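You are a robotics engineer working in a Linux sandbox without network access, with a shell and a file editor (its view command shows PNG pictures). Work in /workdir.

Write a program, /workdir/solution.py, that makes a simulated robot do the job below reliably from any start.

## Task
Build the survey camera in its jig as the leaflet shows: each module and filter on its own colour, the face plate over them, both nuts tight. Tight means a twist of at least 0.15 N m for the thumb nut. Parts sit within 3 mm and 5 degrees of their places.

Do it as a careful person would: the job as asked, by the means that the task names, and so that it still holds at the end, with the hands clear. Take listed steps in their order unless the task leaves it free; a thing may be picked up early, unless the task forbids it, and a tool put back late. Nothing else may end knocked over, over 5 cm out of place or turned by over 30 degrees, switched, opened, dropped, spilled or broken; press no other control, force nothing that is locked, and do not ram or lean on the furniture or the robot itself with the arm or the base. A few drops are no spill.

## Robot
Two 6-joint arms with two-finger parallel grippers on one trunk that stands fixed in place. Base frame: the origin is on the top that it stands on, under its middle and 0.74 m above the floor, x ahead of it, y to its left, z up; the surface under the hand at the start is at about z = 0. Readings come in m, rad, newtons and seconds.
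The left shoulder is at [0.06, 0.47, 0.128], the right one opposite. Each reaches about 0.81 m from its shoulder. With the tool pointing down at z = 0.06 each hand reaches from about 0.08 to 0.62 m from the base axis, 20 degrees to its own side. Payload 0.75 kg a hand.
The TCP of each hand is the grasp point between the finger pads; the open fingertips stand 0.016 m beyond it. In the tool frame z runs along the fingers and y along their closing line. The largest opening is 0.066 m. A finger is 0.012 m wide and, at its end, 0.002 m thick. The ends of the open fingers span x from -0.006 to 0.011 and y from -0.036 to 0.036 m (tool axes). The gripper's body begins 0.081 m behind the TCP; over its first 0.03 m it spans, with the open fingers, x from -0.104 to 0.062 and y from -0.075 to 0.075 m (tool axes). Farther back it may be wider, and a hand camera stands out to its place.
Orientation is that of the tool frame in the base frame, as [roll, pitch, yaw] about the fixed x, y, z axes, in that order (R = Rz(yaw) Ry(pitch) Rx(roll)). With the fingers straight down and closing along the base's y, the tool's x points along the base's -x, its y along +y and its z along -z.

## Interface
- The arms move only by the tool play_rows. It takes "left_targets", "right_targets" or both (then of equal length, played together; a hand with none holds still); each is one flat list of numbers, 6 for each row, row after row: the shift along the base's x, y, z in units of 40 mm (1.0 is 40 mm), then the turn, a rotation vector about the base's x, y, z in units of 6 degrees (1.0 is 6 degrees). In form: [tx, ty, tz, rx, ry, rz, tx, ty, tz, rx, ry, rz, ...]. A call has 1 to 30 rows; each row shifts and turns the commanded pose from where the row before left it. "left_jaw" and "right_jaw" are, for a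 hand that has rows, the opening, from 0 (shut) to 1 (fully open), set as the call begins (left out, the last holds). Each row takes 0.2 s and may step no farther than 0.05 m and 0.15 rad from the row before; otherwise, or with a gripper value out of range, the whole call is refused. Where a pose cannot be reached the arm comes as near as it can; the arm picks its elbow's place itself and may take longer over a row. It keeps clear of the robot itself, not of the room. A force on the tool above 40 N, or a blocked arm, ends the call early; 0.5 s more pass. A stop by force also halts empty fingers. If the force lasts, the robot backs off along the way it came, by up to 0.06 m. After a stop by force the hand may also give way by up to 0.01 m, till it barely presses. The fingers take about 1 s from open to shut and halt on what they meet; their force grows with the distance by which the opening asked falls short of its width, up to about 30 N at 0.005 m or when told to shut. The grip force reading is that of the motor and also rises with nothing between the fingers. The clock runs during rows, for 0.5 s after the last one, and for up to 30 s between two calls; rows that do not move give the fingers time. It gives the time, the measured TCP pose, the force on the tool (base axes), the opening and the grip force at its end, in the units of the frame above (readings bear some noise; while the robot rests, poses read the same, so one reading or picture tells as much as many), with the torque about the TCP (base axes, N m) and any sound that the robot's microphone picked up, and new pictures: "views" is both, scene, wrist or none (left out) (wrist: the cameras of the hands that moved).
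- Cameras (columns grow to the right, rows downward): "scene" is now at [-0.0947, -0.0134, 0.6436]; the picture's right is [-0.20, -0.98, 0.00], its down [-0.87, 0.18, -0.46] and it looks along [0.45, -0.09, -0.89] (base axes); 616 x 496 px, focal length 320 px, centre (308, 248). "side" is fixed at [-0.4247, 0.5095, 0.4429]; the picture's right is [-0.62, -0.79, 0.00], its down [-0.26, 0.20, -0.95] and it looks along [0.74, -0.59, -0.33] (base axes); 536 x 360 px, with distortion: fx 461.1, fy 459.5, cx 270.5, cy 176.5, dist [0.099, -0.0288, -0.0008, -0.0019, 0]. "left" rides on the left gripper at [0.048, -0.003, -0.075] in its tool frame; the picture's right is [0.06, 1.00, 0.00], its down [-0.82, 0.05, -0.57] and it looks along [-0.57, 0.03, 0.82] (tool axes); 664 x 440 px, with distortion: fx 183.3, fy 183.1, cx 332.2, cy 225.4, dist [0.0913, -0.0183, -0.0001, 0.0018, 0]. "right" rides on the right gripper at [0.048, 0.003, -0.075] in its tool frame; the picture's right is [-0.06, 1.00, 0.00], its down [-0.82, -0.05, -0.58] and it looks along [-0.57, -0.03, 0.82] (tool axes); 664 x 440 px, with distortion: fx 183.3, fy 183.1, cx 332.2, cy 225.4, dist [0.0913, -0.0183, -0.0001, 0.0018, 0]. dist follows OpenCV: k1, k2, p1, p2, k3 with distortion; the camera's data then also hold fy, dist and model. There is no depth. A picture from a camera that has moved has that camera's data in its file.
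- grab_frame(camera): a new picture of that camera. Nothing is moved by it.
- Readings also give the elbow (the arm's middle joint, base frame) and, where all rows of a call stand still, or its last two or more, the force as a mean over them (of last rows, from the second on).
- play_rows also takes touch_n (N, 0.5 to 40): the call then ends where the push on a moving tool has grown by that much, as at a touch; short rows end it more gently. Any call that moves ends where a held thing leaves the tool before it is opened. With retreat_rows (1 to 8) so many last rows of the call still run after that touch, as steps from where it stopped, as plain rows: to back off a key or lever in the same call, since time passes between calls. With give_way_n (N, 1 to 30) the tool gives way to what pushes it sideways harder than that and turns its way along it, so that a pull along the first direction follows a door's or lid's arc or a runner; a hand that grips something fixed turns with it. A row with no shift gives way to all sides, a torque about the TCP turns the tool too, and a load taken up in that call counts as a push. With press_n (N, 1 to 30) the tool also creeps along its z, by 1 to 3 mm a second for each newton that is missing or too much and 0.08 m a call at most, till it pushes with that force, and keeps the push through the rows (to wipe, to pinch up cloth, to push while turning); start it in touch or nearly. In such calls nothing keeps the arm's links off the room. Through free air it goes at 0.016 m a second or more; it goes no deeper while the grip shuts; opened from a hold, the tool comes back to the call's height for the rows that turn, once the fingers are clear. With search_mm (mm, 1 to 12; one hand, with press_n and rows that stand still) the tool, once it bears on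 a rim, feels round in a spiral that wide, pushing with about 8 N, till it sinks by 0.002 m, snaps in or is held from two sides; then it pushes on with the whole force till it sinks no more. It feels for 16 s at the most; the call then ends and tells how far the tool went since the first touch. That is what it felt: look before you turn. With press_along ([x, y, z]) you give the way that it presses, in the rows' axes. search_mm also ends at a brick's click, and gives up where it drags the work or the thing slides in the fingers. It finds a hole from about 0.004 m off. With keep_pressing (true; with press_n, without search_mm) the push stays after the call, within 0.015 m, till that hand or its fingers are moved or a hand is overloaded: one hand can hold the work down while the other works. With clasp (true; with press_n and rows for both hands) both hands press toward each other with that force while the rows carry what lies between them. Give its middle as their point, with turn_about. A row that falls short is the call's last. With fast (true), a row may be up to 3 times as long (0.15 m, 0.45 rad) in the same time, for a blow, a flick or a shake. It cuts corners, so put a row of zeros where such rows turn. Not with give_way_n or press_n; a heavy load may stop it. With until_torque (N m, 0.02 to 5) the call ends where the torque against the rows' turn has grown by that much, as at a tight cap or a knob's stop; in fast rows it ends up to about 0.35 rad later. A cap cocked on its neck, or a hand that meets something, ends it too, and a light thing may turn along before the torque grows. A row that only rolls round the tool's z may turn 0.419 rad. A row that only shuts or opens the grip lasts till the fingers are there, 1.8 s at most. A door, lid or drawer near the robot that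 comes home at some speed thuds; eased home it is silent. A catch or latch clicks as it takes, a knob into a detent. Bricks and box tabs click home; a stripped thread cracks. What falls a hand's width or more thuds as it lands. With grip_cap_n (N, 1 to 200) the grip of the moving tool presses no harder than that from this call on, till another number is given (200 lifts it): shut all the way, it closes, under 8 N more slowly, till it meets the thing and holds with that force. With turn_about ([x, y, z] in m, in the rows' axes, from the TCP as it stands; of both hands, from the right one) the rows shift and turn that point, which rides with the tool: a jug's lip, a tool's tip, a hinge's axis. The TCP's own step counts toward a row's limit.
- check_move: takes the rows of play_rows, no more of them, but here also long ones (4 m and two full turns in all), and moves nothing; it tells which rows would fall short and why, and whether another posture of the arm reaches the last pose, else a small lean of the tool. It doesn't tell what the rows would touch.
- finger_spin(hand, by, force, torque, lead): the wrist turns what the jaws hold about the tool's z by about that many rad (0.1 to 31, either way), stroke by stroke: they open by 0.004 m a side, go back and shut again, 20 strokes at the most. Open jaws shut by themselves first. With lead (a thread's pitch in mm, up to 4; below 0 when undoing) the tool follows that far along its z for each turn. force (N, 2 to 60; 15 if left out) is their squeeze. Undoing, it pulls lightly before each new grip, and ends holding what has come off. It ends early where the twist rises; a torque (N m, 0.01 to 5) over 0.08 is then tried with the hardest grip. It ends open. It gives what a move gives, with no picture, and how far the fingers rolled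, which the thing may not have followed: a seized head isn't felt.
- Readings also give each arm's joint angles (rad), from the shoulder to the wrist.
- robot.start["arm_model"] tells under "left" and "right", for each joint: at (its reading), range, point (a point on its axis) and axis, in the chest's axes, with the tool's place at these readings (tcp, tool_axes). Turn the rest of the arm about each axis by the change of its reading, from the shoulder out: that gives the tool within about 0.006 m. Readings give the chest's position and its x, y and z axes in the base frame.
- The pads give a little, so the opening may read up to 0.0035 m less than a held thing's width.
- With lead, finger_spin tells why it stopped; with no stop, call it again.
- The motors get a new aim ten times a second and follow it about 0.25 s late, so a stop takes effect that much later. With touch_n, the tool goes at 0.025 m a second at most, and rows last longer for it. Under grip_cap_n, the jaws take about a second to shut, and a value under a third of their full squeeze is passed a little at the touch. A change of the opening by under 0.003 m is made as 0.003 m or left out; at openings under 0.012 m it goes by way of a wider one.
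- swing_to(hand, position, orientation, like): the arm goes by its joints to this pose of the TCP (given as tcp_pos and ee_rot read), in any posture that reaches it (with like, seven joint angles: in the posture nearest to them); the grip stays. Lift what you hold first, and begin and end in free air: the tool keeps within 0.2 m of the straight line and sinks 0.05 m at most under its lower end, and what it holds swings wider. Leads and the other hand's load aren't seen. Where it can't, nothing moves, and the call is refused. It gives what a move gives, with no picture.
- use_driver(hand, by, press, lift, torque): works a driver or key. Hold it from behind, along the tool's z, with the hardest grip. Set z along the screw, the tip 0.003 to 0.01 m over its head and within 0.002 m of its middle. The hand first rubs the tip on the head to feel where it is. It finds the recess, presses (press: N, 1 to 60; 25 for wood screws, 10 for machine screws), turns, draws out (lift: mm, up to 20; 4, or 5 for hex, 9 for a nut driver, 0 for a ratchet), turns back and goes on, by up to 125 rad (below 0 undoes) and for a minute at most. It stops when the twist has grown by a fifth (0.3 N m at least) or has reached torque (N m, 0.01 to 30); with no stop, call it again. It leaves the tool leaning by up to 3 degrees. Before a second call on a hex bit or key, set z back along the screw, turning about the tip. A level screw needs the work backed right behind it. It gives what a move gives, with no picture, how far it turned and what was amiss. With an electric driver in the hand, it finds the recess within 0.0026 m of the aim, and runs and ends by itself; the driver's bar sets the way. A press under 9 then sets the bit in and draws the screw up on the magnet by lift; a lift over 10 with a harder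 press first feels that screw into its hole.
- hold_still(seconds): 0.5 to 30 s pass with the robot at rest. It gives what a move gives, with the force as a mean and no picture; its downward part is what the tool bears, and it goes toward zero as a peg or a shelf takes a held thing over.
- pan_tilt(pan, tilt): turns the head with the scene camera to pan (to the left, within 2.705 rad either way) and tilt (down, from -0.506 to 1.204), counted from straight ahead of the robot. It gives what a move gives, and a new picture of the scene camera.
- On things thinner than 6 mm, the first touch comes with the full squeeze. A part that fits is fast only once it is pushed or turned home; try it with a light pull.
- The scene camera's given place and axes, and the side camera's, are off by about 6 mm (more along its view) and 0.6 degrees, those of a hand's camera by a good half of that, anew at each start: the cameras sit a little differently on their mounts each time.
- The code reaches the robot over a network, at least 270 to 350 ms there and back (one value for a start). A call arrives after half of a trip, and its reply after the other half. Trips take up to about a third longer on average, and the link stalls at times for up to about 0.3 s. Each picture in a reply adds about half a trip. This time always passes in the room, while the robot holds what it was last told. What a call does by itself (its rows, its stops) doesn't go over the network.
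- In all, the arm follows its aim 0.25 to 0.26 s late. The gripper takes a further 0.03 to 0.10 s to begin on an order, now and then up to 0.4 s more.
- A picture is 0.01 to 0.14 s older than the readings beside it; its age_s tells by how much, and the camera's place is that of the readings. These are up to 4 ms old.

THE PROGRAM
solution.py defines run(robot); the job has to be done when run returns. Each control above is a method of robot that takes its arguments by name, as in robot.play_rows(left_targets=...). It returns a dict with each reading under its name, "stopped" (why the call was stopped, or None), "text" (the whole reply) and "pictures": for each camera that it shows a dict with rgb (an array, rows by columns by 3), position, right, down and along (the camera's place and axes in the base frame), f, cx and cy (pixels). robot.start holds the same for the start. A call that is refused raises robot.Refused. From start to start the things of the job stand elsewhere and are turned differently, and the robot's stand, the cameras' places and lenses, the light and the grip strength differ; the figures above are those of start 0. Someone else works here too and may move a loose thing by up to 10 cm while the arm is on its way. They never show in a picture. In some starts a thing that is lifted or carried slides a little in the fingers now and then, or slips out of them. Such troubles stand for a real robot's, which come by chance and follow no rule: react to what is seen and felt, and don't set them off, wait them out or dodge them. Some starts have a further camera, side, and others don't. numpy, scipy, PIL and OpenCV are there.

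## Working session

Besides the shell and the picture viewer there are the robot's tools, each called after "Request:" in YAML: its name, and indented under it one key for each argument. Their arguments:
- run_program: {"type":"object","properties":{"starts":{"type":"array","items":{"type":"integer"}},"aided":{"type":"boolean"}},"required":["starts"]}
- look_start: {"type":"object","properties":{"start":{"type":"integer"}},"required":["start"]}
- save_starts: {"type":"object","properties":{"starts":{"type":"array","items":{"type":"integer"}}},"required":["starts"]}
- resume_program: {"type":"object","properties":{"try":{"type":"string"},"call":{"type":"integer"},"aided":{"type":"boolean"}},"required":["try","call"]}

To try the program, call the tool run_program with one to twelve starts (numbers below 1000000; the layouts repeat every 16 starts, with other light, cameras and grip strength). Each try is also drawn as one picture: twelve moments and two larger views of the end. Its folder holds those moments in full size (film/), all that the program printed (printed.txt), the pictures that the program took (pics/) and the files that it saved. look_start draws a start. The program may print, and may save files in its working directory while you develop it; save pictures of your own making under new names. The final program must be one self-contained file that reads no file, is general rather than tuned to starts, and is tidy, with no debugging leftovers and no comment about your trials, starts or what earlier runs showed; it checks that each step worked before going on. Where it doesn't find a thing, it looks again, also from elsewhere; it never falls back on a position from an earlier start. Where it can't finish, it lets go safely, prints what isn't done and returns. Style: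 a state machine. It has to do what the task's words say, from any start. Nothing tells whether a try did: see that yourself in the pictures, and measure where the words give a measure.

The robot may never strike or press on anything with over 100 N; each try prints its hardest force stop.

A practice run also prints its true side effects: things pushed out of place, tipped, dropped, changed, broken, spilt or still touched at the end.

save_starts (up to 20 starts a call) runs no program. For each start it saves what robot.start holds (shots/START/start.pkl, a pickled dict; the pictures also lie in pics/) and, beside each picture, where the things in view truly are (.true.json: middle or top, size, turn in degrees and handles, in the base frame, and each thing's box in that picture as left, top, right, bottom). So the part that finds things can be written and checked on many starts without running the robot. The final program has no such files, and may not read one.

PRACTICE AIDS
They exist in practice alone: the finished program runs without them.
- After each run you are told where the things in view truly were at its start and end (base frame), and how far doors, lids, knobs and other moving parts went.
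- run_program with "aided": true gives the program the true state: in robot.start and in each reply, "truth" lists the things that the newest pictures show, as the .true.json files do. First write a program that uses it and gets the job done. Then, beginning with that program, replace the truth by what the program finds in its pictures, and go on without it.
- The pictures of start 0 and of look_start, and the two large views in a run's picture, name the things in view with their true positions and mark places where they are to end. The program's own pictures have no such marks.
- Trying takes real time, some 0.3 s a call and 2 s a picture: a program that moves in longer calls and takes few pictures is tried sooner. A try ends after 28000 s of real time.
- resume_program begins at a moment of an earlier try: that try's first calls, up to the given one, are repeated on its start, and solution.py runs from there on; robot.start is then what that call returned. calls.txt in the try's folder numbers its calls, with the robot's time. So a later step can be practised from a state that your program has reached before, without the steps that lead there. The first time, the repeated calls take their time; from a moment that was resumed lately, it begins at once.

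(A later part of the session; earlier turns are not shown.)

Request:
run_program:
  starts: [126,127,128,129,130,131,132,133,134,135,136,137]

```text
start 126: the program ran to its end; ended at 1029 s after 471 calls; force stops 0; side effects: none; picture: runs/046_start126/film.png
truly, at the start (base frame, m): blue camera module middle [0.35, 0.368, 0.02], turned -69.0 degrees; blue lens filter middle [0.37, -0.329, 0.009], turned -42.0 degrees; green camera module middle [0.395, -0.036, 0.02], turned 77.0 degrees; green lens filter middle [0.345, -0.186, 0.009], turned 19.0 degrees; red camera module middle [0.3, 0.251, 0.02], turned -172.0 degrees; red lens filter middle [0.375, 0.169, 0.009], turned -94.0 degrees; purple camera module middle [0.302, 0.191, 0.02], turned -115.0 degrees; purple lens filter middle [0.183, -0.039, 0.009], turned -124.0 degrees; face plate middle [0.185, -0.242, 0.013], turned 114.0 degrees; thumb nut middle [0.109, 0.178, 0.011], turned 35.0 degrees; thumb nut middle [0.209, 0.415, 0.011], turned 27.0 degrees; tablet computer middle [0.663, -0.45, 0.004], turned -86.0 degrees; camera housing middle [0.288, 0.07, 0.032], turned -90.0 degrees; power bank middle [0.663, -0.77, 0.008], turned -94.0 degrees
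truly, at the end (base frame, m): blue camera module middle [0.314, 0.095, 0.036], turned -91.0 degrees; blue lens filter middle [0.314, 0.095, 0.052], turned -104.0 degrees; green camera module middle [0.313, 0.045, 0.036], turned 88.0 degrees; green lens filter middle [0.313, 0.045, 0.052], turned 14.0 degrees; red camera module middle [0.264, 0.095, 0.036], turned 179.0 degrees; red lens filter middle [0.263, 0.095, 0.052], turned -123.0 degrees; purple camera module middle [0.263, 0.046, 0.036], turned 89.0 degrees; purple lens filter middle [0.262, 0.046, 0.052], turned 56.0 degrees; face plate middle [0.288, 0.071, 0.058], turned 89.0 degrees; thumb nut middle [0.287, 0.002, 0.06], turned -158.0 degrees; thumb nut middle [0.289, 0.138, 0.06], turned 136.0 degrees; tablet computer middle [0.663, -0.45, 0.004], turned -86.0 degrees; torch middle [0.663, 0.59, 0.022], turned -94.0 degrees; camera housing middle [0.288, 0.07, 0.032], turned -91.0 degrees
The survey camera is built and both nuts are tight.

start 127: the program ran to its end; ended at 945 s after 411 calls; force stops 0; side effects: none; picture: runs/046_start127/film.png
truly, at the start (base frame, m): blue camera module middle [0.47, 0.178, 0.02], turned 166.0 degrees; blue lens filter middle [0.082, -0.147, 0.009], turned 8.0 degrees; green camera module middle [0.417, 0.013, 0.02], turned -176.0 degrees; green lens filter middle [0.398, 0.101, 0.009], turned -167.0 degrees; red camera module middle [0.443, 0.377, 0.02], turned 86.0 degrees; red lens filter middle [0.297, 0.197, 0.009], turned -175.0 degrees; purple camera module middle [0.308, 0.288, 0.02], turned -161.0 degrees; purple lens filter middle [0.205, -0.011, 0.009], turned 86.0 degrees; face plate middle [0.296, -0.344, 0.013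], turned 176.0 degrees; thumb nut middle [0.24, 0.3, 0.011], turned -39.0 degrees; thumb nut middle [0.113, 0.065, 0.011], turned -5.0 degrees; camera housing middle [0.288, 0.02, 0.032], turned -90.0 degrees; leaflet middle [0.634, 0.097, 0.133], turned -99.0 degrees
truly, at the end (base frame, m): blue camera module middle [0.313, 0.046, 0.036], turned -90.0 degrees; blue lens filter middle [0.313, 0.045, 0.052], turned 95.0 degrees; green camera module middle [0.312, -0.005, 0.036], turned -180.0 degrees; green lens filter middle [0.312, -0.005, 0.052], turned -77.0 degrees; red camera module middle [0.263, 0.045, 0.036], turned -180.0 degrees; red lens filter middle [0.263, 0.045, 0.052], turned 96.0 degrees; purple camera module middle [0.262, -0.005, 0.036], turned 180.0 degrees; purple lens filter middle [0.263, -0.005, 0.052], turned -34.0 degrees; face plate middle [0.288, 0.02, 0.058], turned -90.0 degrees; thumb nut middle [0.287, 0.088, 0.06], turned 74.0 degrees; thumb nut middle [0.288, -0.048, 0.06], turned 168.0 degrees; torch middle [0.663, 0.54, 0.022], turned -94.0 degrees; tablet computer middle [0.663, -0.5, 0.004], turned -86.0 degrees
The survey camera is built and both nuts are tight.

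start 128: the program ran to its end; ended at 1016 s after 467 calls; force stops 0; side effects: none; picture: runs/046_start128/film.png
truly, at the start (base frame, m): blue camera module middle [0.323, 0.183, 0.02], turned -180.0 degrees; blue lens filter middle [0.164, -0.367, 0.009], turned 87.0 degrees; green camera module middle [0.38, 0.078, 0.02], turned 115.0 degrees; green lens filter middle [0.39, -0.016, 0.009], turned 14.0 degrees; red camera module middle [0.4, 0.196, 0.02], turned -83.0 degrees; red lens filter middle [0.222, -0.235, 0.009], turned -7.0 degrees; purple camera module middle [0.3, 0.337, 0.02], turned 11.0 degrees; purple lens filter middle [0.394, -0.322, 0.009], turned 44.0 degrees; face plate middle [0.329, -0.47, 0.013], turned 75.0 degrees; thumb nut middle [0.134, 0.025, 0.011], turned -76.0 degrees; thumb nut middle [0.236, 0.261, 0.011], turned -54.0 degrees; camera housing middle [0.288, -0.08, 0.032], turned -90.0 degrees; leaflet middle [0.567, -0.019, 0.133], turned -88.0 degrees
truly, at the end (base frame, m): blue camera module middle [0.313, -0.055, 0.036], turned -90.0 degrees; blue lens filter middle [0.314, -0.055, 0.052], turned 56.0 degrees; green camera module middle [0.313, -0.105, 0.036], turned 0.0 degrees; green lens filter middle [0.313, -0.104, 0.052], turned -16.0 degrees; red camera module middle [0.263, -0.055, 0.036], turned -90.0 degrees; red lens filter middle [0.263, -0.054, 0.052], turned 172.0 degrees; purple camera module middle [0.263, -0.104, 0.036], turned 179.0 degrees; purple lens filter middle [0.263, -0.104, 0.052], turned 14.0 degrees; face plate middle [0.288, -0.079, 0.058], turned 89.0 degrees; thumb nut middle [0.287, -0.148, 0.06], turned -2.0 degrees; thumb nut middle [0.288, -0.012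, 0.06], turned 61.0 degrees; torch middle [0.663, 0.44, 0.022], turned -94.0 degrees; camera housing middle [0.288, -0.08, 0.032], turned -90.0 degrees
The survey camera is built and both nuts are tight.

start 129: the program ran to its end; ended at 1028 s after 481 calls; force stops 0; side effects: none; picture: runs/046_start129/film.png
truly, at the start (base frame, m): blue camera module middle [0.282, 0.289, 0.02], turned -112.0 degrees; blue lens filter middle [0.182, -0.06, 0.009], turned -144.0 degrees; green camera module middle [0.436, 0.458, 0.02], turned 170.0 degrees; green lens filter middle [0.342, -0.006, 0.009], turned 97.0 degrees; red camera module middle [0.286, 0.539, 0.02], turned 32.0 degrees; red lens filter middle [0.387, 0.077, 0.009], turned 31.0 degrees; purple camera module middle [0.443, 0.302, 0.02], turned -71.0 degrees; purple lens filter middle [0.28, -0.009, 0.009], turned -164.0 degrees; face plate middle [0.186, -0.289, 0.013], turned -124.0 degrees; thumb nut middle [0.33, 0.357, 0.011], turned -5.0 degrees; thumb nut middle [0.075, 0.11, 0.011], turned 58.0 degrees; tablet computer middle [0.663, -0.4, 0.004], turned -86.0 degrees; camera housing middle [0.288, 0.12, 0.032], turned -90.0 degrees; power bank middle [0.663, -0.72, 0.008], turned -94.0 degrees
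truly, at the end (base frame, m): blue camera module middle [0.313, 0.145, 0.036], turned -1.0 degrees; blue lens filter middle [0.314, 0.145, 0.052], turned 33.0 degrees; green camera module middle [0.313, 0.095, 0.036], turned 89.0 degrees; green lens filter middle [0.313, 0.095, 0.052], turned 152.0 degrees; red camera module middle [0.263, 0.145, 0.036], turned -1.0 degrees; red lens filter middle [0.264, 0.146, 0.052], turned 27.0 degrees; purple camera module middle [0.263, 0.095, 0.036], turned 89.0 degrees; purple lens filter middle [0.264, 0.096, 0.052], turned 133.0 degrees; face plate middle [0.288, 0.12, 0.058], turned 89.0 degrees; thumb nut middle [0.289, 0.188, 0.06], turned -32.0 degrees; thumb nut middle [0.287, 0.052, 0.06], turned 63.0 degrees; camera housing middle [0.288, 0.12, 0.032], turned -91.0 degrees; tablet computer middle [0.663, -0.4, 0.004], turned -86.0 degrees; torch middle [0.663, 0.64, 0.022], turned -94.0 degrees
The survey camera is built and both nuts are tight.

start 130: the program ran to its end; ended at 977 s after 419 calls; force stops 0; side effects: none; picture: runs/046_start130/film.png
truly, at the start (base frame, m): blue camera module middle [0.389, -0.177, 0.02], turned -180.0 degrees; blue lens filter middle [0.087, -0.054, 0.009], turned -117.0 degrees; green camera module middle [0.443, -0.027, 0.02], turned 53.0 degrees; green lens filter middle [0.375, -0.082, 0.009], turned 19.0 degrees; red camera module middle [0.146, 0.199, 0.02], turned 179.0 degrees; red lens filter middle [0.296, 0.109, 0.009], turned 138.0 degrees; purple camera module middle [0.102, 0.296, 0.02], turned 86.0 degrees; purple lens filter middle [0.286, -0.323, 0.009], turned -177.0 degrees; face plate middle [0.36, -0.431, 0.013],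 turned 175.0 degrees; thumb nut middle [0.454, 0.182, 0.011], turned 117.0 degrees; thumb nut middle [0.391, 0.194, 0.011], turned 36.0 degrees; camera housing middle [0.288, -0.08, 0.032], turned -90.0 degrees; leaflet middle [0.653, -0.136, 0.133], turned -90.0 degrees
truly, at the end (base frame, m): blue camera module middle [0.313, -0.055, 0.036], turned 179.0 degrees; blue lens filter middle [0.313, -0.054, 0.052], turned -42.0 degrees; green camera module middle [0.312, -0.105, 0.036], turned 0.0 degrees; green lens filter middle [0.312, -0.105, 0.052], turned -13.0 degrees; red camera module middle [0.263, -0.054, 0.036], turned -2.0 degrees; red lens filter middle [0.263, -0.054, 0.052], turned -16.0 degrees; purple camera module middle [0.262, -0.104, 0.036], turned -90.0 degrees; purple lens filter middle [0.262, -0.104, 0.052], turned 153.0 degrees; face plate middle [0.288, -0.079, 0.058], turned -91.0 degrees; thumb nut middle [0.287, -0.148, 0.06], turned 178.0 degrees; thumb nut middle [0.289, -0.012, 0.06], turned 136.0 degrees; torch middle [0.663, 0.44, 0.022], turned -94.0 degrees; camera housing middle [0.288, -0.08, 0.032], turned -91.0 degrees
The survey camera is built and both nuts are tight.

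start 131: the program ran to its end; ended at 943 s after 437 calls; force stops 0; side effects: none; picture: runs/046_start131/film.png
truly, at the start (base frame, m): blue camera module middle [0.321, 0.125, 0.02], turned 97.0 degrees; blue lens filter middle [0.178, -0.217, 0.009], turned -143.0 degrees; green camera module middle [0.148, 0.2, 0.02], turned 159.0 degrees; green lens filter middle [0.292, -0.401, 0.009], turned 71.0 degrees; red camera module middle [0.177, 0.303, 0.02], turned -96.0 degrees; red lens filter middle [0.056, -0.242, 0.009], turned -126.0 degrees; purple camera module middle [0.441, 0.027, 0.02], turned -62.0 degrees; purple lens filter middle [0.15, 0.052, 0.009], turned -58.0 degrees; face plate middle [0.417, -0.094, 0.013], turned -96.0 degrees; thumb nut middle [0.389, 0.296, 0.011], turned 85.0 degrees; thumb nut middle [0.121, 0.106, 0.011], turned 131.0 degrees; camera housing middle [0.288, -0.08, 0.032], turned -90.0 degrees; torch middle [0.663, 0.44, 0.022], turned -94.0 degrees; leaflet middle [0.66, -0.125, 0.133], turned -95.0 degrees
truly, at the end (base frame, m): blue camera module middle [0.313, -0.055, 0.036], turned 89.0 degrees; blue lens filter middle [0.313, -0.055, 0.052], turned 156.0 degrees; green camera module middle [0.313, -0.105, 0.036], turned -90.0 degrees; green lens filter middle [0.313, -0.104, 0.052], turned -76.0 degrees; red camera module middle [0.263, -0.054, 0.036], turned 179.0 degrees; red lens filter middle [0.263, -0.054, 0.052], turned -7.0 degrees; purple camera module middle [0.263, -0.104, 0.036], turned -91.0 degrees; purple lens filter middle [0.263, -0.104, 0.052], turned 31.0 degrees; face plate middle [0.288, -0.079, 0.058], turned -91.0 degrees; thumb nut middle [0.289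, -0.012, 0.06], turned 167.0 degrees; thumb nut middle [0.287, -0.148, 0.06], turned -101.0 degrees; torch middle [0.663, 0.44, 0.022], turned -94.0 degrees; tablet computer middle [0.663, -0.6, 0.004], turned -86.0 degrees; camera housing middle [0.288, -0.08, 0.032], turned -91.0 degrees
The survey camera is built and both nuts are tight.

start 132: the program ran to its end; ended at 984 s after 436 calls; force stops 0; side effects: none; picture: runs/046_start132/film.png
truly, at the start (base frame, m): blue camera module middle [0.136, 0.086, 0.02], turned -6.0 degrees; blue lens filter middle [0.402, -0.002, 0.009], turned 34.0 degrees; green camera module middle [0.237, 0.265, 0.02], turned -104.0 degrees; green lens filter middle [0.458, -0.156, 0.009], turned 167.0 degrees; red camera module middle [0.321, 0.255, 0.02], turned 106.0 degrees; red lens filter middle [0.441, 0.071, 0.009], turned -166.0 degrees; purple camera module middle [0.233, 0.421, 0.02], turned -101.0 degrees; purple lens filter middle [0.311, -0.143, 0.009], turned 89.0 degrees; face plate middle [0.253, -0.362, 0.013], turned 11.0 degrees; thumb nut middle [0.285, 0.202, 0.011], turned 61.0 degrees; thumb nut middle [0.158, 0.188, 0.011], turned 167.0 degrees; tablet computer middle [0.663, -0.5, 0.004], turned -86.0 degrees
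truly, at the end (base frame, m): blue camera module middle [0.314, 0.044, 0.036], turned 90.0 degrees; blue lens filter middle [0.314, 0.045, 0.052], turned 124.0 degrees; green camera module middle [0.313, -0.005, 0.036], turned -91.0 degrees; green lens filter middle [0.313, -0.005, 0.052], turned -14.0 degrees; red camera module middle [0.263, 0.045, 0.036], turned -1.0 degrees; red lens filter middle [0.263, 0.045, 0.052], turned 103.0 degrees; purple camera module middle [0.263, -0.004, 0.036], turned 179.0 degrees; purple lens filter middle [0.263, -0.004, 0.052], turned -151.0 degrees; face plate middle [0.288, 0.02, 0.058], turned 89.0 degrees; thumb nut middle [0.289, 0.088, 0.06], turned -166.0 degrees; thumb nut middle [0.287, -0.048, 0.06], turned 61.0 degrees; torch middle [0.663, 0.54, 0.022], turned -94.0 degrees; tablet computer middle [0.663, -0.5, 0.004], turned -86.0 degrees
The survey camera is built and both nuts are tight.

start 133: the program ran to its end; ended at 950 s after 418 calls; force stops 0; side effects: none; picture: runs/046_start133/film.png
truly, at the start (base frame, m): blue camera module middle [0.363, 0.36, 0.02], turned 113.0 degrees; blue lens filter middle [0.413, 0.098, 0.009], turned 66.0 degrees; green camera module middle [0.16, 0.114, 0.02], turned 74.0 degrees; green lens filter middle [0.406, -0.001, 0.009], turned -77.0 degrees; red camera module middle [0.482, 0.187, 0.02], turned 77.0 degrees; red lens filter middle [0.483, -0.063, 0.009], turned 88.0 degrees; purple camera module middle [0.233, 0.367, 0.02], turned 84.0 degrees; purple lens filter middle [0.241, -0.143, 0.009], turned 166.0 degrees; face plate middle [0.198, -0.272, 0.013], turned 162.0 degrees; thumb nut middle [0.386, 0.204, 0.011],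 turned -79.0 degrees; thumb nut middle [0.274, 0.229, 0.011], turned 57.0 degrees; tablet computer middle [0.663, -0.5, 0.004], turned -86.0 degrees; torch middle [0.663, 0.54, 0.022], turned -94.0 degrees
truly, at the end (base frame, m): blue camera module middle [0.314, 0.045, 0.036], turned 179.0 degrees; blue lens filter middle [0.314, 0.045, 0.052], turned -176.0 degrees; green camera module middle [0.313, -0.006, 0.036], turned 179.0 degrees; green lens filter middle [0.313, -0.006, 0.052], turned -78.0 degrees; red camera module middle [0.263, 0.046, 0.036], turned 179.0 degrees; red lens filter middle [0.263, 0.046, 0.052], turned -154.0 degrees; purple camera module middle [0.263, -0.005, 0.036], turned -1.0 degrees; purple lens filter middle [0.263, -0.004, 0.052], turned -106.0 degrees; face plate middle [0.288, 0.021, 0.058], turned 89.0 degrees; thumb nut middle [0.287, -0.048, 0.06], turned 29.0 degrees; thumb nut middle [0.289, 0.088, 0.06], turned -168.0 degrees; tablet computer middle [0.663, -0.5, 0.004], turned -86.0 degrees; torch middle [0.663, 0.54, 0.022], turned -94.0 degrees
The survey camera is built and both nuts are tight.

start 134: the program ran to its end; ended at 674 s after 307 calls; force stops 0; side effects: none; picture: runs/046_start134/film.png
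truly, at the start (base frame, m): blue camera module middle [0.486, 0.225, 0.02], turned 162.0 degrees; blue lens filter middle [0.368, -0.097, 0.009], turned -158.0 degrees; green camera module middle [0.355, 0.137, 0.02], turned 52.0 degrees; green lens filter middle [0.305, -0.22, 0.009], turned -17.0 degrees; red camera module middle [0.38, 0.303, 0.02], turned -179.0 degrees; red lens filter middle [0.417, 0.053, 0.009], turned -30.0 degrees; purple camera module middle [0.145, 0.163, 0.02], turned -171.0 degrees; purple lens filter middle [0.255, -0.121, 0.009], turned -148.0 degrees; face plate middle [0.175, -0.318, 0.013], turned -37.0 degrees; thumb nut middle [0.278, 0.199, 0.011], turned 100.0 degrees; thumb nut middle [0.193, 0.371, 0.011], turned 164.0 degrees; tablet computer middle [0.663, -0.5, 0.004], turned -86.0 degrees; camera housing middle [0.288, 0.02, 0.032], turned -90.0 degrees; leaflet middle [0.637, -0.119, 0.133], turned -99.0 degrees
truly, at the end (base frame, m): blue camera module middle [0.313, 0.044, 0.036], turned -90.0 degrees; blue lens filter middle [0.368, -0.097, 0.009], turned -158.0 degrees; green camera module middle [0.314, -0.006, 0.036], turned 90.0 degrees; green lens filter middle [0.305, -0.22, 0.009], turned -17.0 degrees; red camera module middle [0.259, 0.039, 0.044], turned -79.0 degrees; red lens filter middle [0.18, 0.047, 0.009], turned -13.0 degrees; purple camera module middle [0.263, -0.005, 0.036], turned 90.0 degrees; purple lens filter middle [0.255, -0.121, 0.009], turned -148.0 degrees; face plate middle [0.175, -0.318, 0.013], turned -37.0 degrees; thumb nut middle [0.278, 0.199, 0.011], turned 100.0 degrees; thumb nut middle [0.193, 0.371, 0.011], turned 164.0 degrees; tablet computer middle [0.663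, -0.5, 0.004], turned -86.0 degrees; torch middle [0.663, 0.54, 0.022], turned -94.0 degrees
Stopped: 'seat' was tried too often. Not done: red lens filter, green lens filter, blue lens filter, purple lens filter, black face plate, gold thumb nut, gold thumb nut

start 135: the program ran to its end; ended at 1079 s after 493 calls; force stops 0; side effects: none; picture: runs/046_start135/film.png
truly, at the start (base frame, m): blue camera module middle [0.382, 0.364, 0.02], turned 126.0 degrees; blue lens filter middle [0.286, -0.304, 0.009], turned 17.0 degrees; green camera module middle [0.38, 0.058, 0.02], turned 2.0 degrees; green lens filter middle [0.263, -0.102, 0.009], turned 28.0 degrees; red camera module middle [0.418, 0.199, 0.02], turned -20.0 degrees; red lens filter middle [0.352, 0.16, 0.009], turned 158.0 degrees; purple camera module middle [0.276, 0.168, 0.02], turned -119.0 degrees; purple lens filter middle [0.322, -0.204, 0.009], turned 146.0 degrees; face plate middle [0.045, -0.153, 0.013], turned -152.0 degrees; thumb nut middle [0.196, 0.296, 0.011], turned 160.0 degrees; thumb nut middle [0.095, 0.248, 0.011], turned -97.0 degrees; camera housing middle [0.238, 0.02, 0.032], turned -90.0 degrees; leaflet middle [0.573, -0.04, 0.133], turned -84.0 degrees
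truly, at the end (base frame, m): blue camera module middle [0.262, 0.046, 0.036], turned 0.0 degrees; blue lens filter middle [0.262, 0.046, 0.052], turned 47.0 degrees; green camera module middle [0.262, -0.004, 0.036], turned 91.0 degrees; green lens filter middle [0.262, -0.004, 0.052], turned -92.0 degrees; red camera module middle [0.213, 0.046, 0.036], turned -1.0 degrees; red lens filter middle [0.213, 0.046, 0.052], turned 8.0 degrees; purple camera module middle [0.212, -0.004, 0.036], turned -180.0 degrees; purple lens filter middle [0.213, -0.004, 0.052], turned 147.0 degrees; face plate middle [0.238, 0.02, 0.058], turned -90.0 degrees; thumb nut middle [0.238, 0.089, 0.06], turned -67.0 degrees; thumb nut middle [0.238, -0.047, 0.06], turned 13.0 degrees; torch middle [0.613, 0.54, 0.022], turned -94.0 degrees; tablet computer middle [0.613, -0.5, 0.004], turned -86.0 degrees
The survey camera is built and both nuts are tight.

start 136: the program ran to its end; ended at 1067 s after 476 calls; force stops 0; side effects: none; picture: runs/046_start136/film.png
truly, at the start (base frame, m): blue camera module middle [0.296, 0.213, 0.02], turned -125.0 degrees; blue lens filter middle [0.357, -0.131, 0.009], turned 92.0 degrees; green camera module middle [0.309, 0.298, 0.02], turned -106.0 degrees; green lens filter middle [0.397, 0.025, 0.009], turned 44.0 degrees; red camera module middle [0.185, 0.047, 0.02], turned 90.0 degrees; red lens filter middle [0.47, -0.024, 0.009], turned 0.0 degrees; purple camera module middle [0.083, 0.255, 0.02], turned 140.0 degrees; purple lens filter middle [0.149, -0.222, 0.009], turned 126.0 degrees; face plate middle [0.346, -0.387, 0.013], turned -24.0 degrees; thumb nut middle [0.285, 0.142, 0.011], turned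 -81.0 degrees; thumb nut middle [0.208, 0.226, 0.011], turned -16.0 degrees; camera housing middle [0.288, 0.02, 0.032], turned -90.0 degrees; leaflet middle [0.613, -0.061, 0.133], turned -95.0 degrees
truly, at the end (base frame, m): blue camera module middle [0.313, 0.045, 0.036], turned -91.0 degrees; blue lens filter middle [0.313, 0.045, 0.052], turned -2.0 degrees; green camera module middle [0.312, -0.005, 0.036], turned 180.0 degrees; green lens filter middle [0.312, -0.005, 0.052], turned 103.0 degrees; red camera module middle [0.264, 0.046, 0.036], turned -91.0 degrees; red lens filter middle [0.263, 0.046, 0.052], turned 118.0 degrees; purple camera module middle [0.262, -0.005, 0.036], turned 90.0 degrees; purple lens filter middle [0.262, -0.004, 0.052], turned 153.0 degrees; face plate middle [0.288, 0.02, 0.058], turned 89.0 degrees; thumb nut middle [0.287, -0.048, 0.06], turned -30.0 degrees; thumb nut middle [0.289, 0.088, 0.06], turned 123.0 degrees; torch middle [0.663, 0.54, 0.022], turned -94.0 degrees; tablet computer middle [0.663, -0.5, 0.004], turned -86.0 degrees
The survey camera is built and both nuts are tight.

start 137: the program ran to its end; ended at 1051 s after 486 calls; force stops 0; side effects: none; picture: runs/046_start137/film.png
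truly, at the start (base frame, m): blue camera module middle [0.4, 0.108, 0.02], turned 99.0 degrees; blue lens filter middle [0.164, 0.084, 0.009], turned 86.0 degrees; green camera module middle [0.335, 0.272, 0.02], turned -77.0 degrees; green lens filter middle [0.264, -0.184, 0.009], turned 44.0 degrees; red camera module middle [0.319, 0.181, 0.02], turned -162.0 degrees; red lens filter middle [0.213, -0.101, 0.009], turned -151.0 degrees; purple camera module middle [0.415, 0.302, 0.02], turned 29.0 degrees; purple lens filter middle [0.273, -0.106, 0.009], turned 5.0 degrees; face plate middle [0.276, -0.393, 0.013], turned 170.0 degrees; thumb nut middle [0.196, 0.167, 0.011], turned -120.0 degrees; thumb nut middle [0.396, 0.179, 0.011], turned 171.0 degrees; camera housing middle [0.288, 0.02, 0.032], turned -90.0 degrees; leaflet middle [0.635, -0.096, 0.133], turned -103.0 degrees
truly, at the end (base frame, m): blue camera module middle [0.314, 0.045, 0.036], turned -90.0 degrees; blue lens filter middle [0.314, 0.046, 0.052], turned 146.0 degrees; green camera module middle [0.313, -0.005, 0.036], turned -91.0 degrees; green lens filter middle [0.313, -0.005, 0.052], turned -136.0 degrees; red camera module middle [0.264, 0.046, 0.036], turned 90.0 degrees; red lens filter middle [0.264, 0.046, 0.052], turned -60.0 degrees; purple camera module middle [0.263, -0.004, 0.036], turned -90.0 degrees; purple lens filter middle [0.263, -0.004, 0.052], turned 7.0 degrees; face plate middle [0.288, 0.021, 0.058], turned -91.0 degrees; thumb nut middle [0.287, -0.048, 0.06], turned 15.0 degrees; thumb nut middle [0.289, 0.088, 0.06], turned -85.0 degrees; torch middle [0.663, 0.54, 0.022], turned -94.0 degrees; tablet computer middle [0.663, -0.5, 0.004], turned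 -86.0 degrees
The survey camera is built and both nuts are tight.
```

View /workdir/runs/046_start134/film.png

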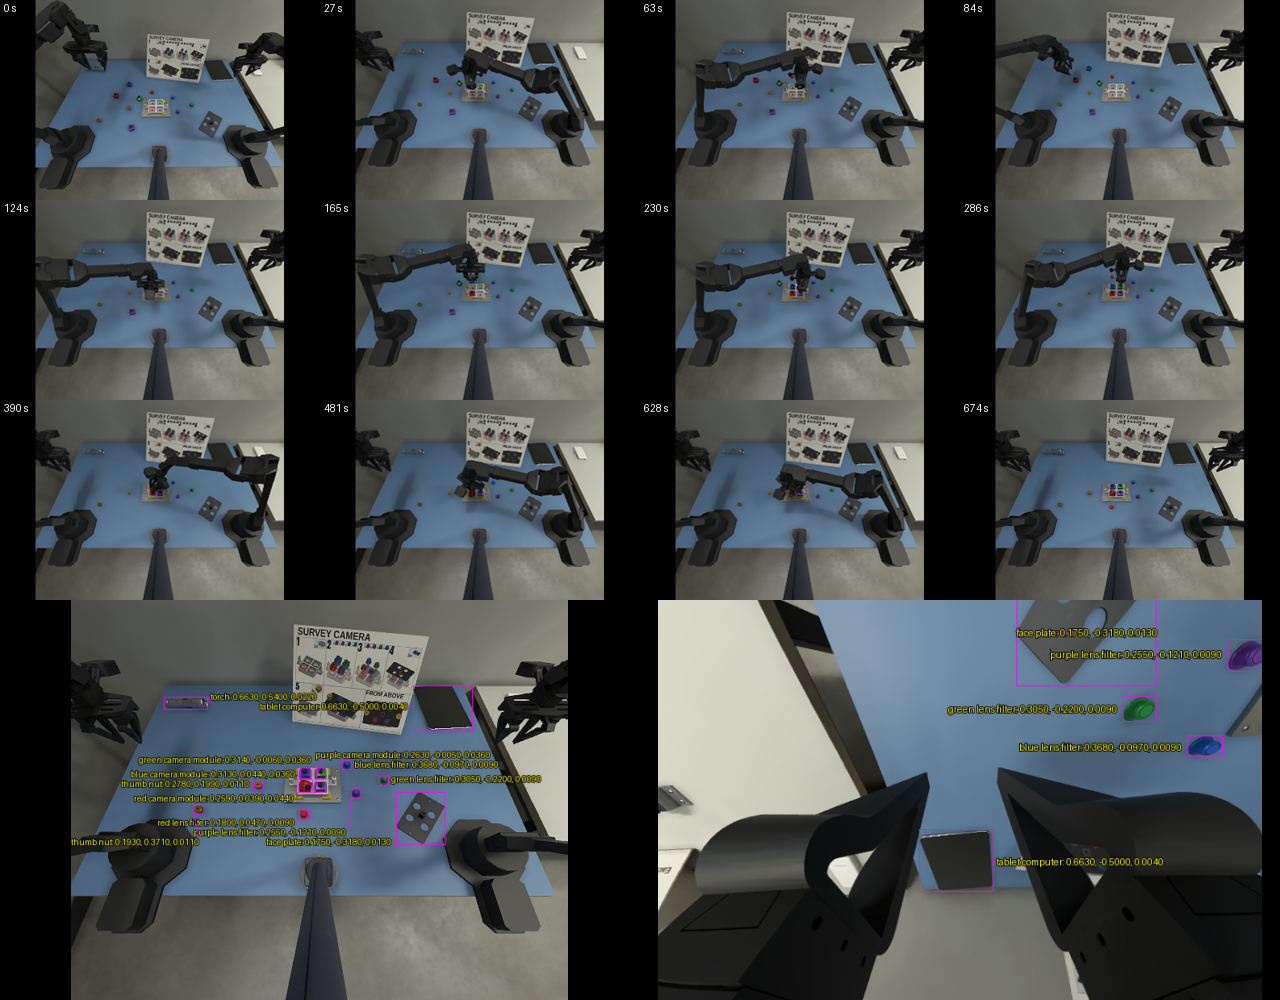

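```bash
cd /workdir/runs/046_start134 && ls; ls pics | grep png | tr '\n' ' '; echo; head -c 1500 calls.txt; cat ../../dev/mont.py
```

```text
calls.txt
film
film.png
pics
printed.txt
solution.py
000_left.png 000_right.png 000_scene.png 000_side.png 006_scene.png 009_right.png 013_right.png 016_right.png 019_right.png 022_right.png 027_left.png 031_left.png 034_left.png 037_left.png 040_left.png 043_left.png 047_left.png 055_left.png 061_left.png 066_left.png 068_left.png 071_left.png 074_left.png 077_left.png 080_left.png 086_left.png 090_left.png 095_left.png 097_left.png 101_left.png 103_left.png 107_left.png 112_left.png 116_left.png 121_left.png 123_left.png 127_left.png 129_left.png 132_left.png 138_left.png 142_left.png 146_left.png 151_left.png 153_left.png 155_left.png 159_left.png 161_left.png 164_left.png 168_left.png 170_scene.png 172_right.png 174_right.png 177_right.png 179_right.png 183_right.png 189_right.png 192_right.png 195_right.png 198_right.png 200_right.png 204_right.png 209_right.png 213_right.png 217_right.png 224_right.png 228_right.png 236_right.png 239_right.png 244_right.png 248_right.png 252_right.png 254_right.png 257_right.png 261_right.png 263_right.png 265_right.png 267_right.png 270_right.png 272_right.png 276_right.png 278_right.png 280_right.png 285_right.png 289_right.png 293_right.png 295_right.png 297_right.png 302_right.png 306_right.png 308_right.png 310_right.png 314_right.png 316_right.png 319_right.png 323_right.png 325_right.png 327_right.png 331_right.png 336_right.png 338_right.png 340_right.png 342_right.png 344_right.png 349_right.png 
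1 0.9 s swing_to
2 4.9 s play_rows
3 5.9 s swing_to
4 8.6 s play_rows
5 10.0 s pan_tilt
6 19.0 s play_rows
7 20.1 s play_rows
8 22.7 s play_rows
9 26.8 s play_rows
10 27.9 s play_rows
11 31.9 s play_rows
12 33.1 s play_rows
13 37.3 s play_rows
14 38.3 s play_rows
15 42.4 s play_rows
16 43.4 s play_rows
17 49.1 s play_rows
18 55.7 s play_rows
19 56.7 s play_rows
20 59.3 s play_rows
21 63.4 s play_rows
22 64.5 s play_rows
23 68.5 s play_rows
24 69.5 s play_rows
25 73.7 s play_rows
26 74.9 s play_rows
27 78.9 s play_rows
28 79.9 s play_rows
29 84.3 s play_rows
30 85.4 s play_rows
31 87.9 s play_rows
32 90.1 s play_rows
33 91.2 s play_rows
34 93.6 s play_rows
35 95.5 s play_rows
36 97.4 s play_rows
37 99.0 s play_rows
38 101.8 s play_rows
39 102.8 s play_rows
40 110.0 s play_rows
41 114.1 s play_rows
42 116.3 s play_rows
43 117.4 s play_rows
44 119.8 s play_rows
45 121.6 s play_rows
46 123.5 s play_rows
47 124.6 s play_rows
48 127.3 s play_rows
49 128.4 s play_rows
50 131.0 s play_rows
51 132.1 s play_rows
52 134.2 s play_rows
53 136.6 s play_rows
54 137.7 s play_rows
55 142.7 s play_rows
56 143.8 s play_rows
57 146.7 s play_rows
58 148.9 s play_rows
59 150.0 s play_rows
60 152.3 s play_rows
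61 154.2 s play_rows
62 155.8 s play_rows
63 158.5 s play_rows
64 159.6 s play_rows
65 164.9 s play_rows
66 167.2 s play_rows
67 168.3 s play_rows
68 170.7 s play_rows
69 172.6 s play_rows
70 174.4 s play_rows
71 175.5 s play_rows
72 178.5 s play_rows
73 179.6 s play_rows
74 181.5 s play_rowsimport sys, cv2, numpy as np
def mont(files, out, cols=2, crop=None, scale=1, label=True):
    ims=[]
    for f in files:
        im=cv2.imread(f) if isinstance(f,str) else f
        if crop: im=im[crop[1]:crop[3],crop[0]:crop[2]]
        if scale!=1: im=cv2.resize(im,None,fx=scale,fy=scale,interpolation=cv2.INTER_CUBIC if scale>1 else cv2.INTER_AREA)
        im=im.copy()
        if label and isinstance(f,str): cv2.putText(im,f.split('/')[-1][:-4],(4,16),0,0.55,(0,255,255),1)
        ims.append(im)
    h=max(i.shape[0] for i in ims); w=max(i.shape[1] for i in ims)
    ims=[cv2.copyMakeBorder(i,0,h-i.shape[0],0,w-i.shape[1],0) for i in ims]
    while len(ims)%cols: ims.append(np.zeros_like(ims[0]))
    cv2.imwrite(out,np.vstack([np.hstack(ims[i:i+cols]) for i in range(0,len(ims),cols)]))
if __name__=='__main__':
    import argparse
    a=argparse.ArgumentParser(); a.add_argument('dir'); a.add_argument('names',nargs='+'); a.add_argument('-c',type=int,default=2); a.add_argument('-s',type=float,default=1); a.add_argument('-r',default=None); a.add_argument('-o',default='view/a.png')
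    a=a.parse_args()
    import glob
    fs=[f for n in a.names for f in sorted(glob.glob(f'{a.dir}/{n}*.png'))]
    mont(fs,a.o,a.c,[int(x) for x in a.r.split(',')] if a.r else None,a.s)
```

```bash
cd /workdir && python dev/mont.py runs/046_start134/pics 074 077 080 159 161 164 168 170 172 174 177 179 183 189 192 195 -c 4 -s 0.72 -o view/a.png; python dev/mont.py runs/046_start134/pics 192 195 198 200 204 209 213 217 224 228 236 239 244 248 252 254 -c 4 -s 1.6 -r 190,40,480,300 -o view/b.png
```

```text
(no output)
```

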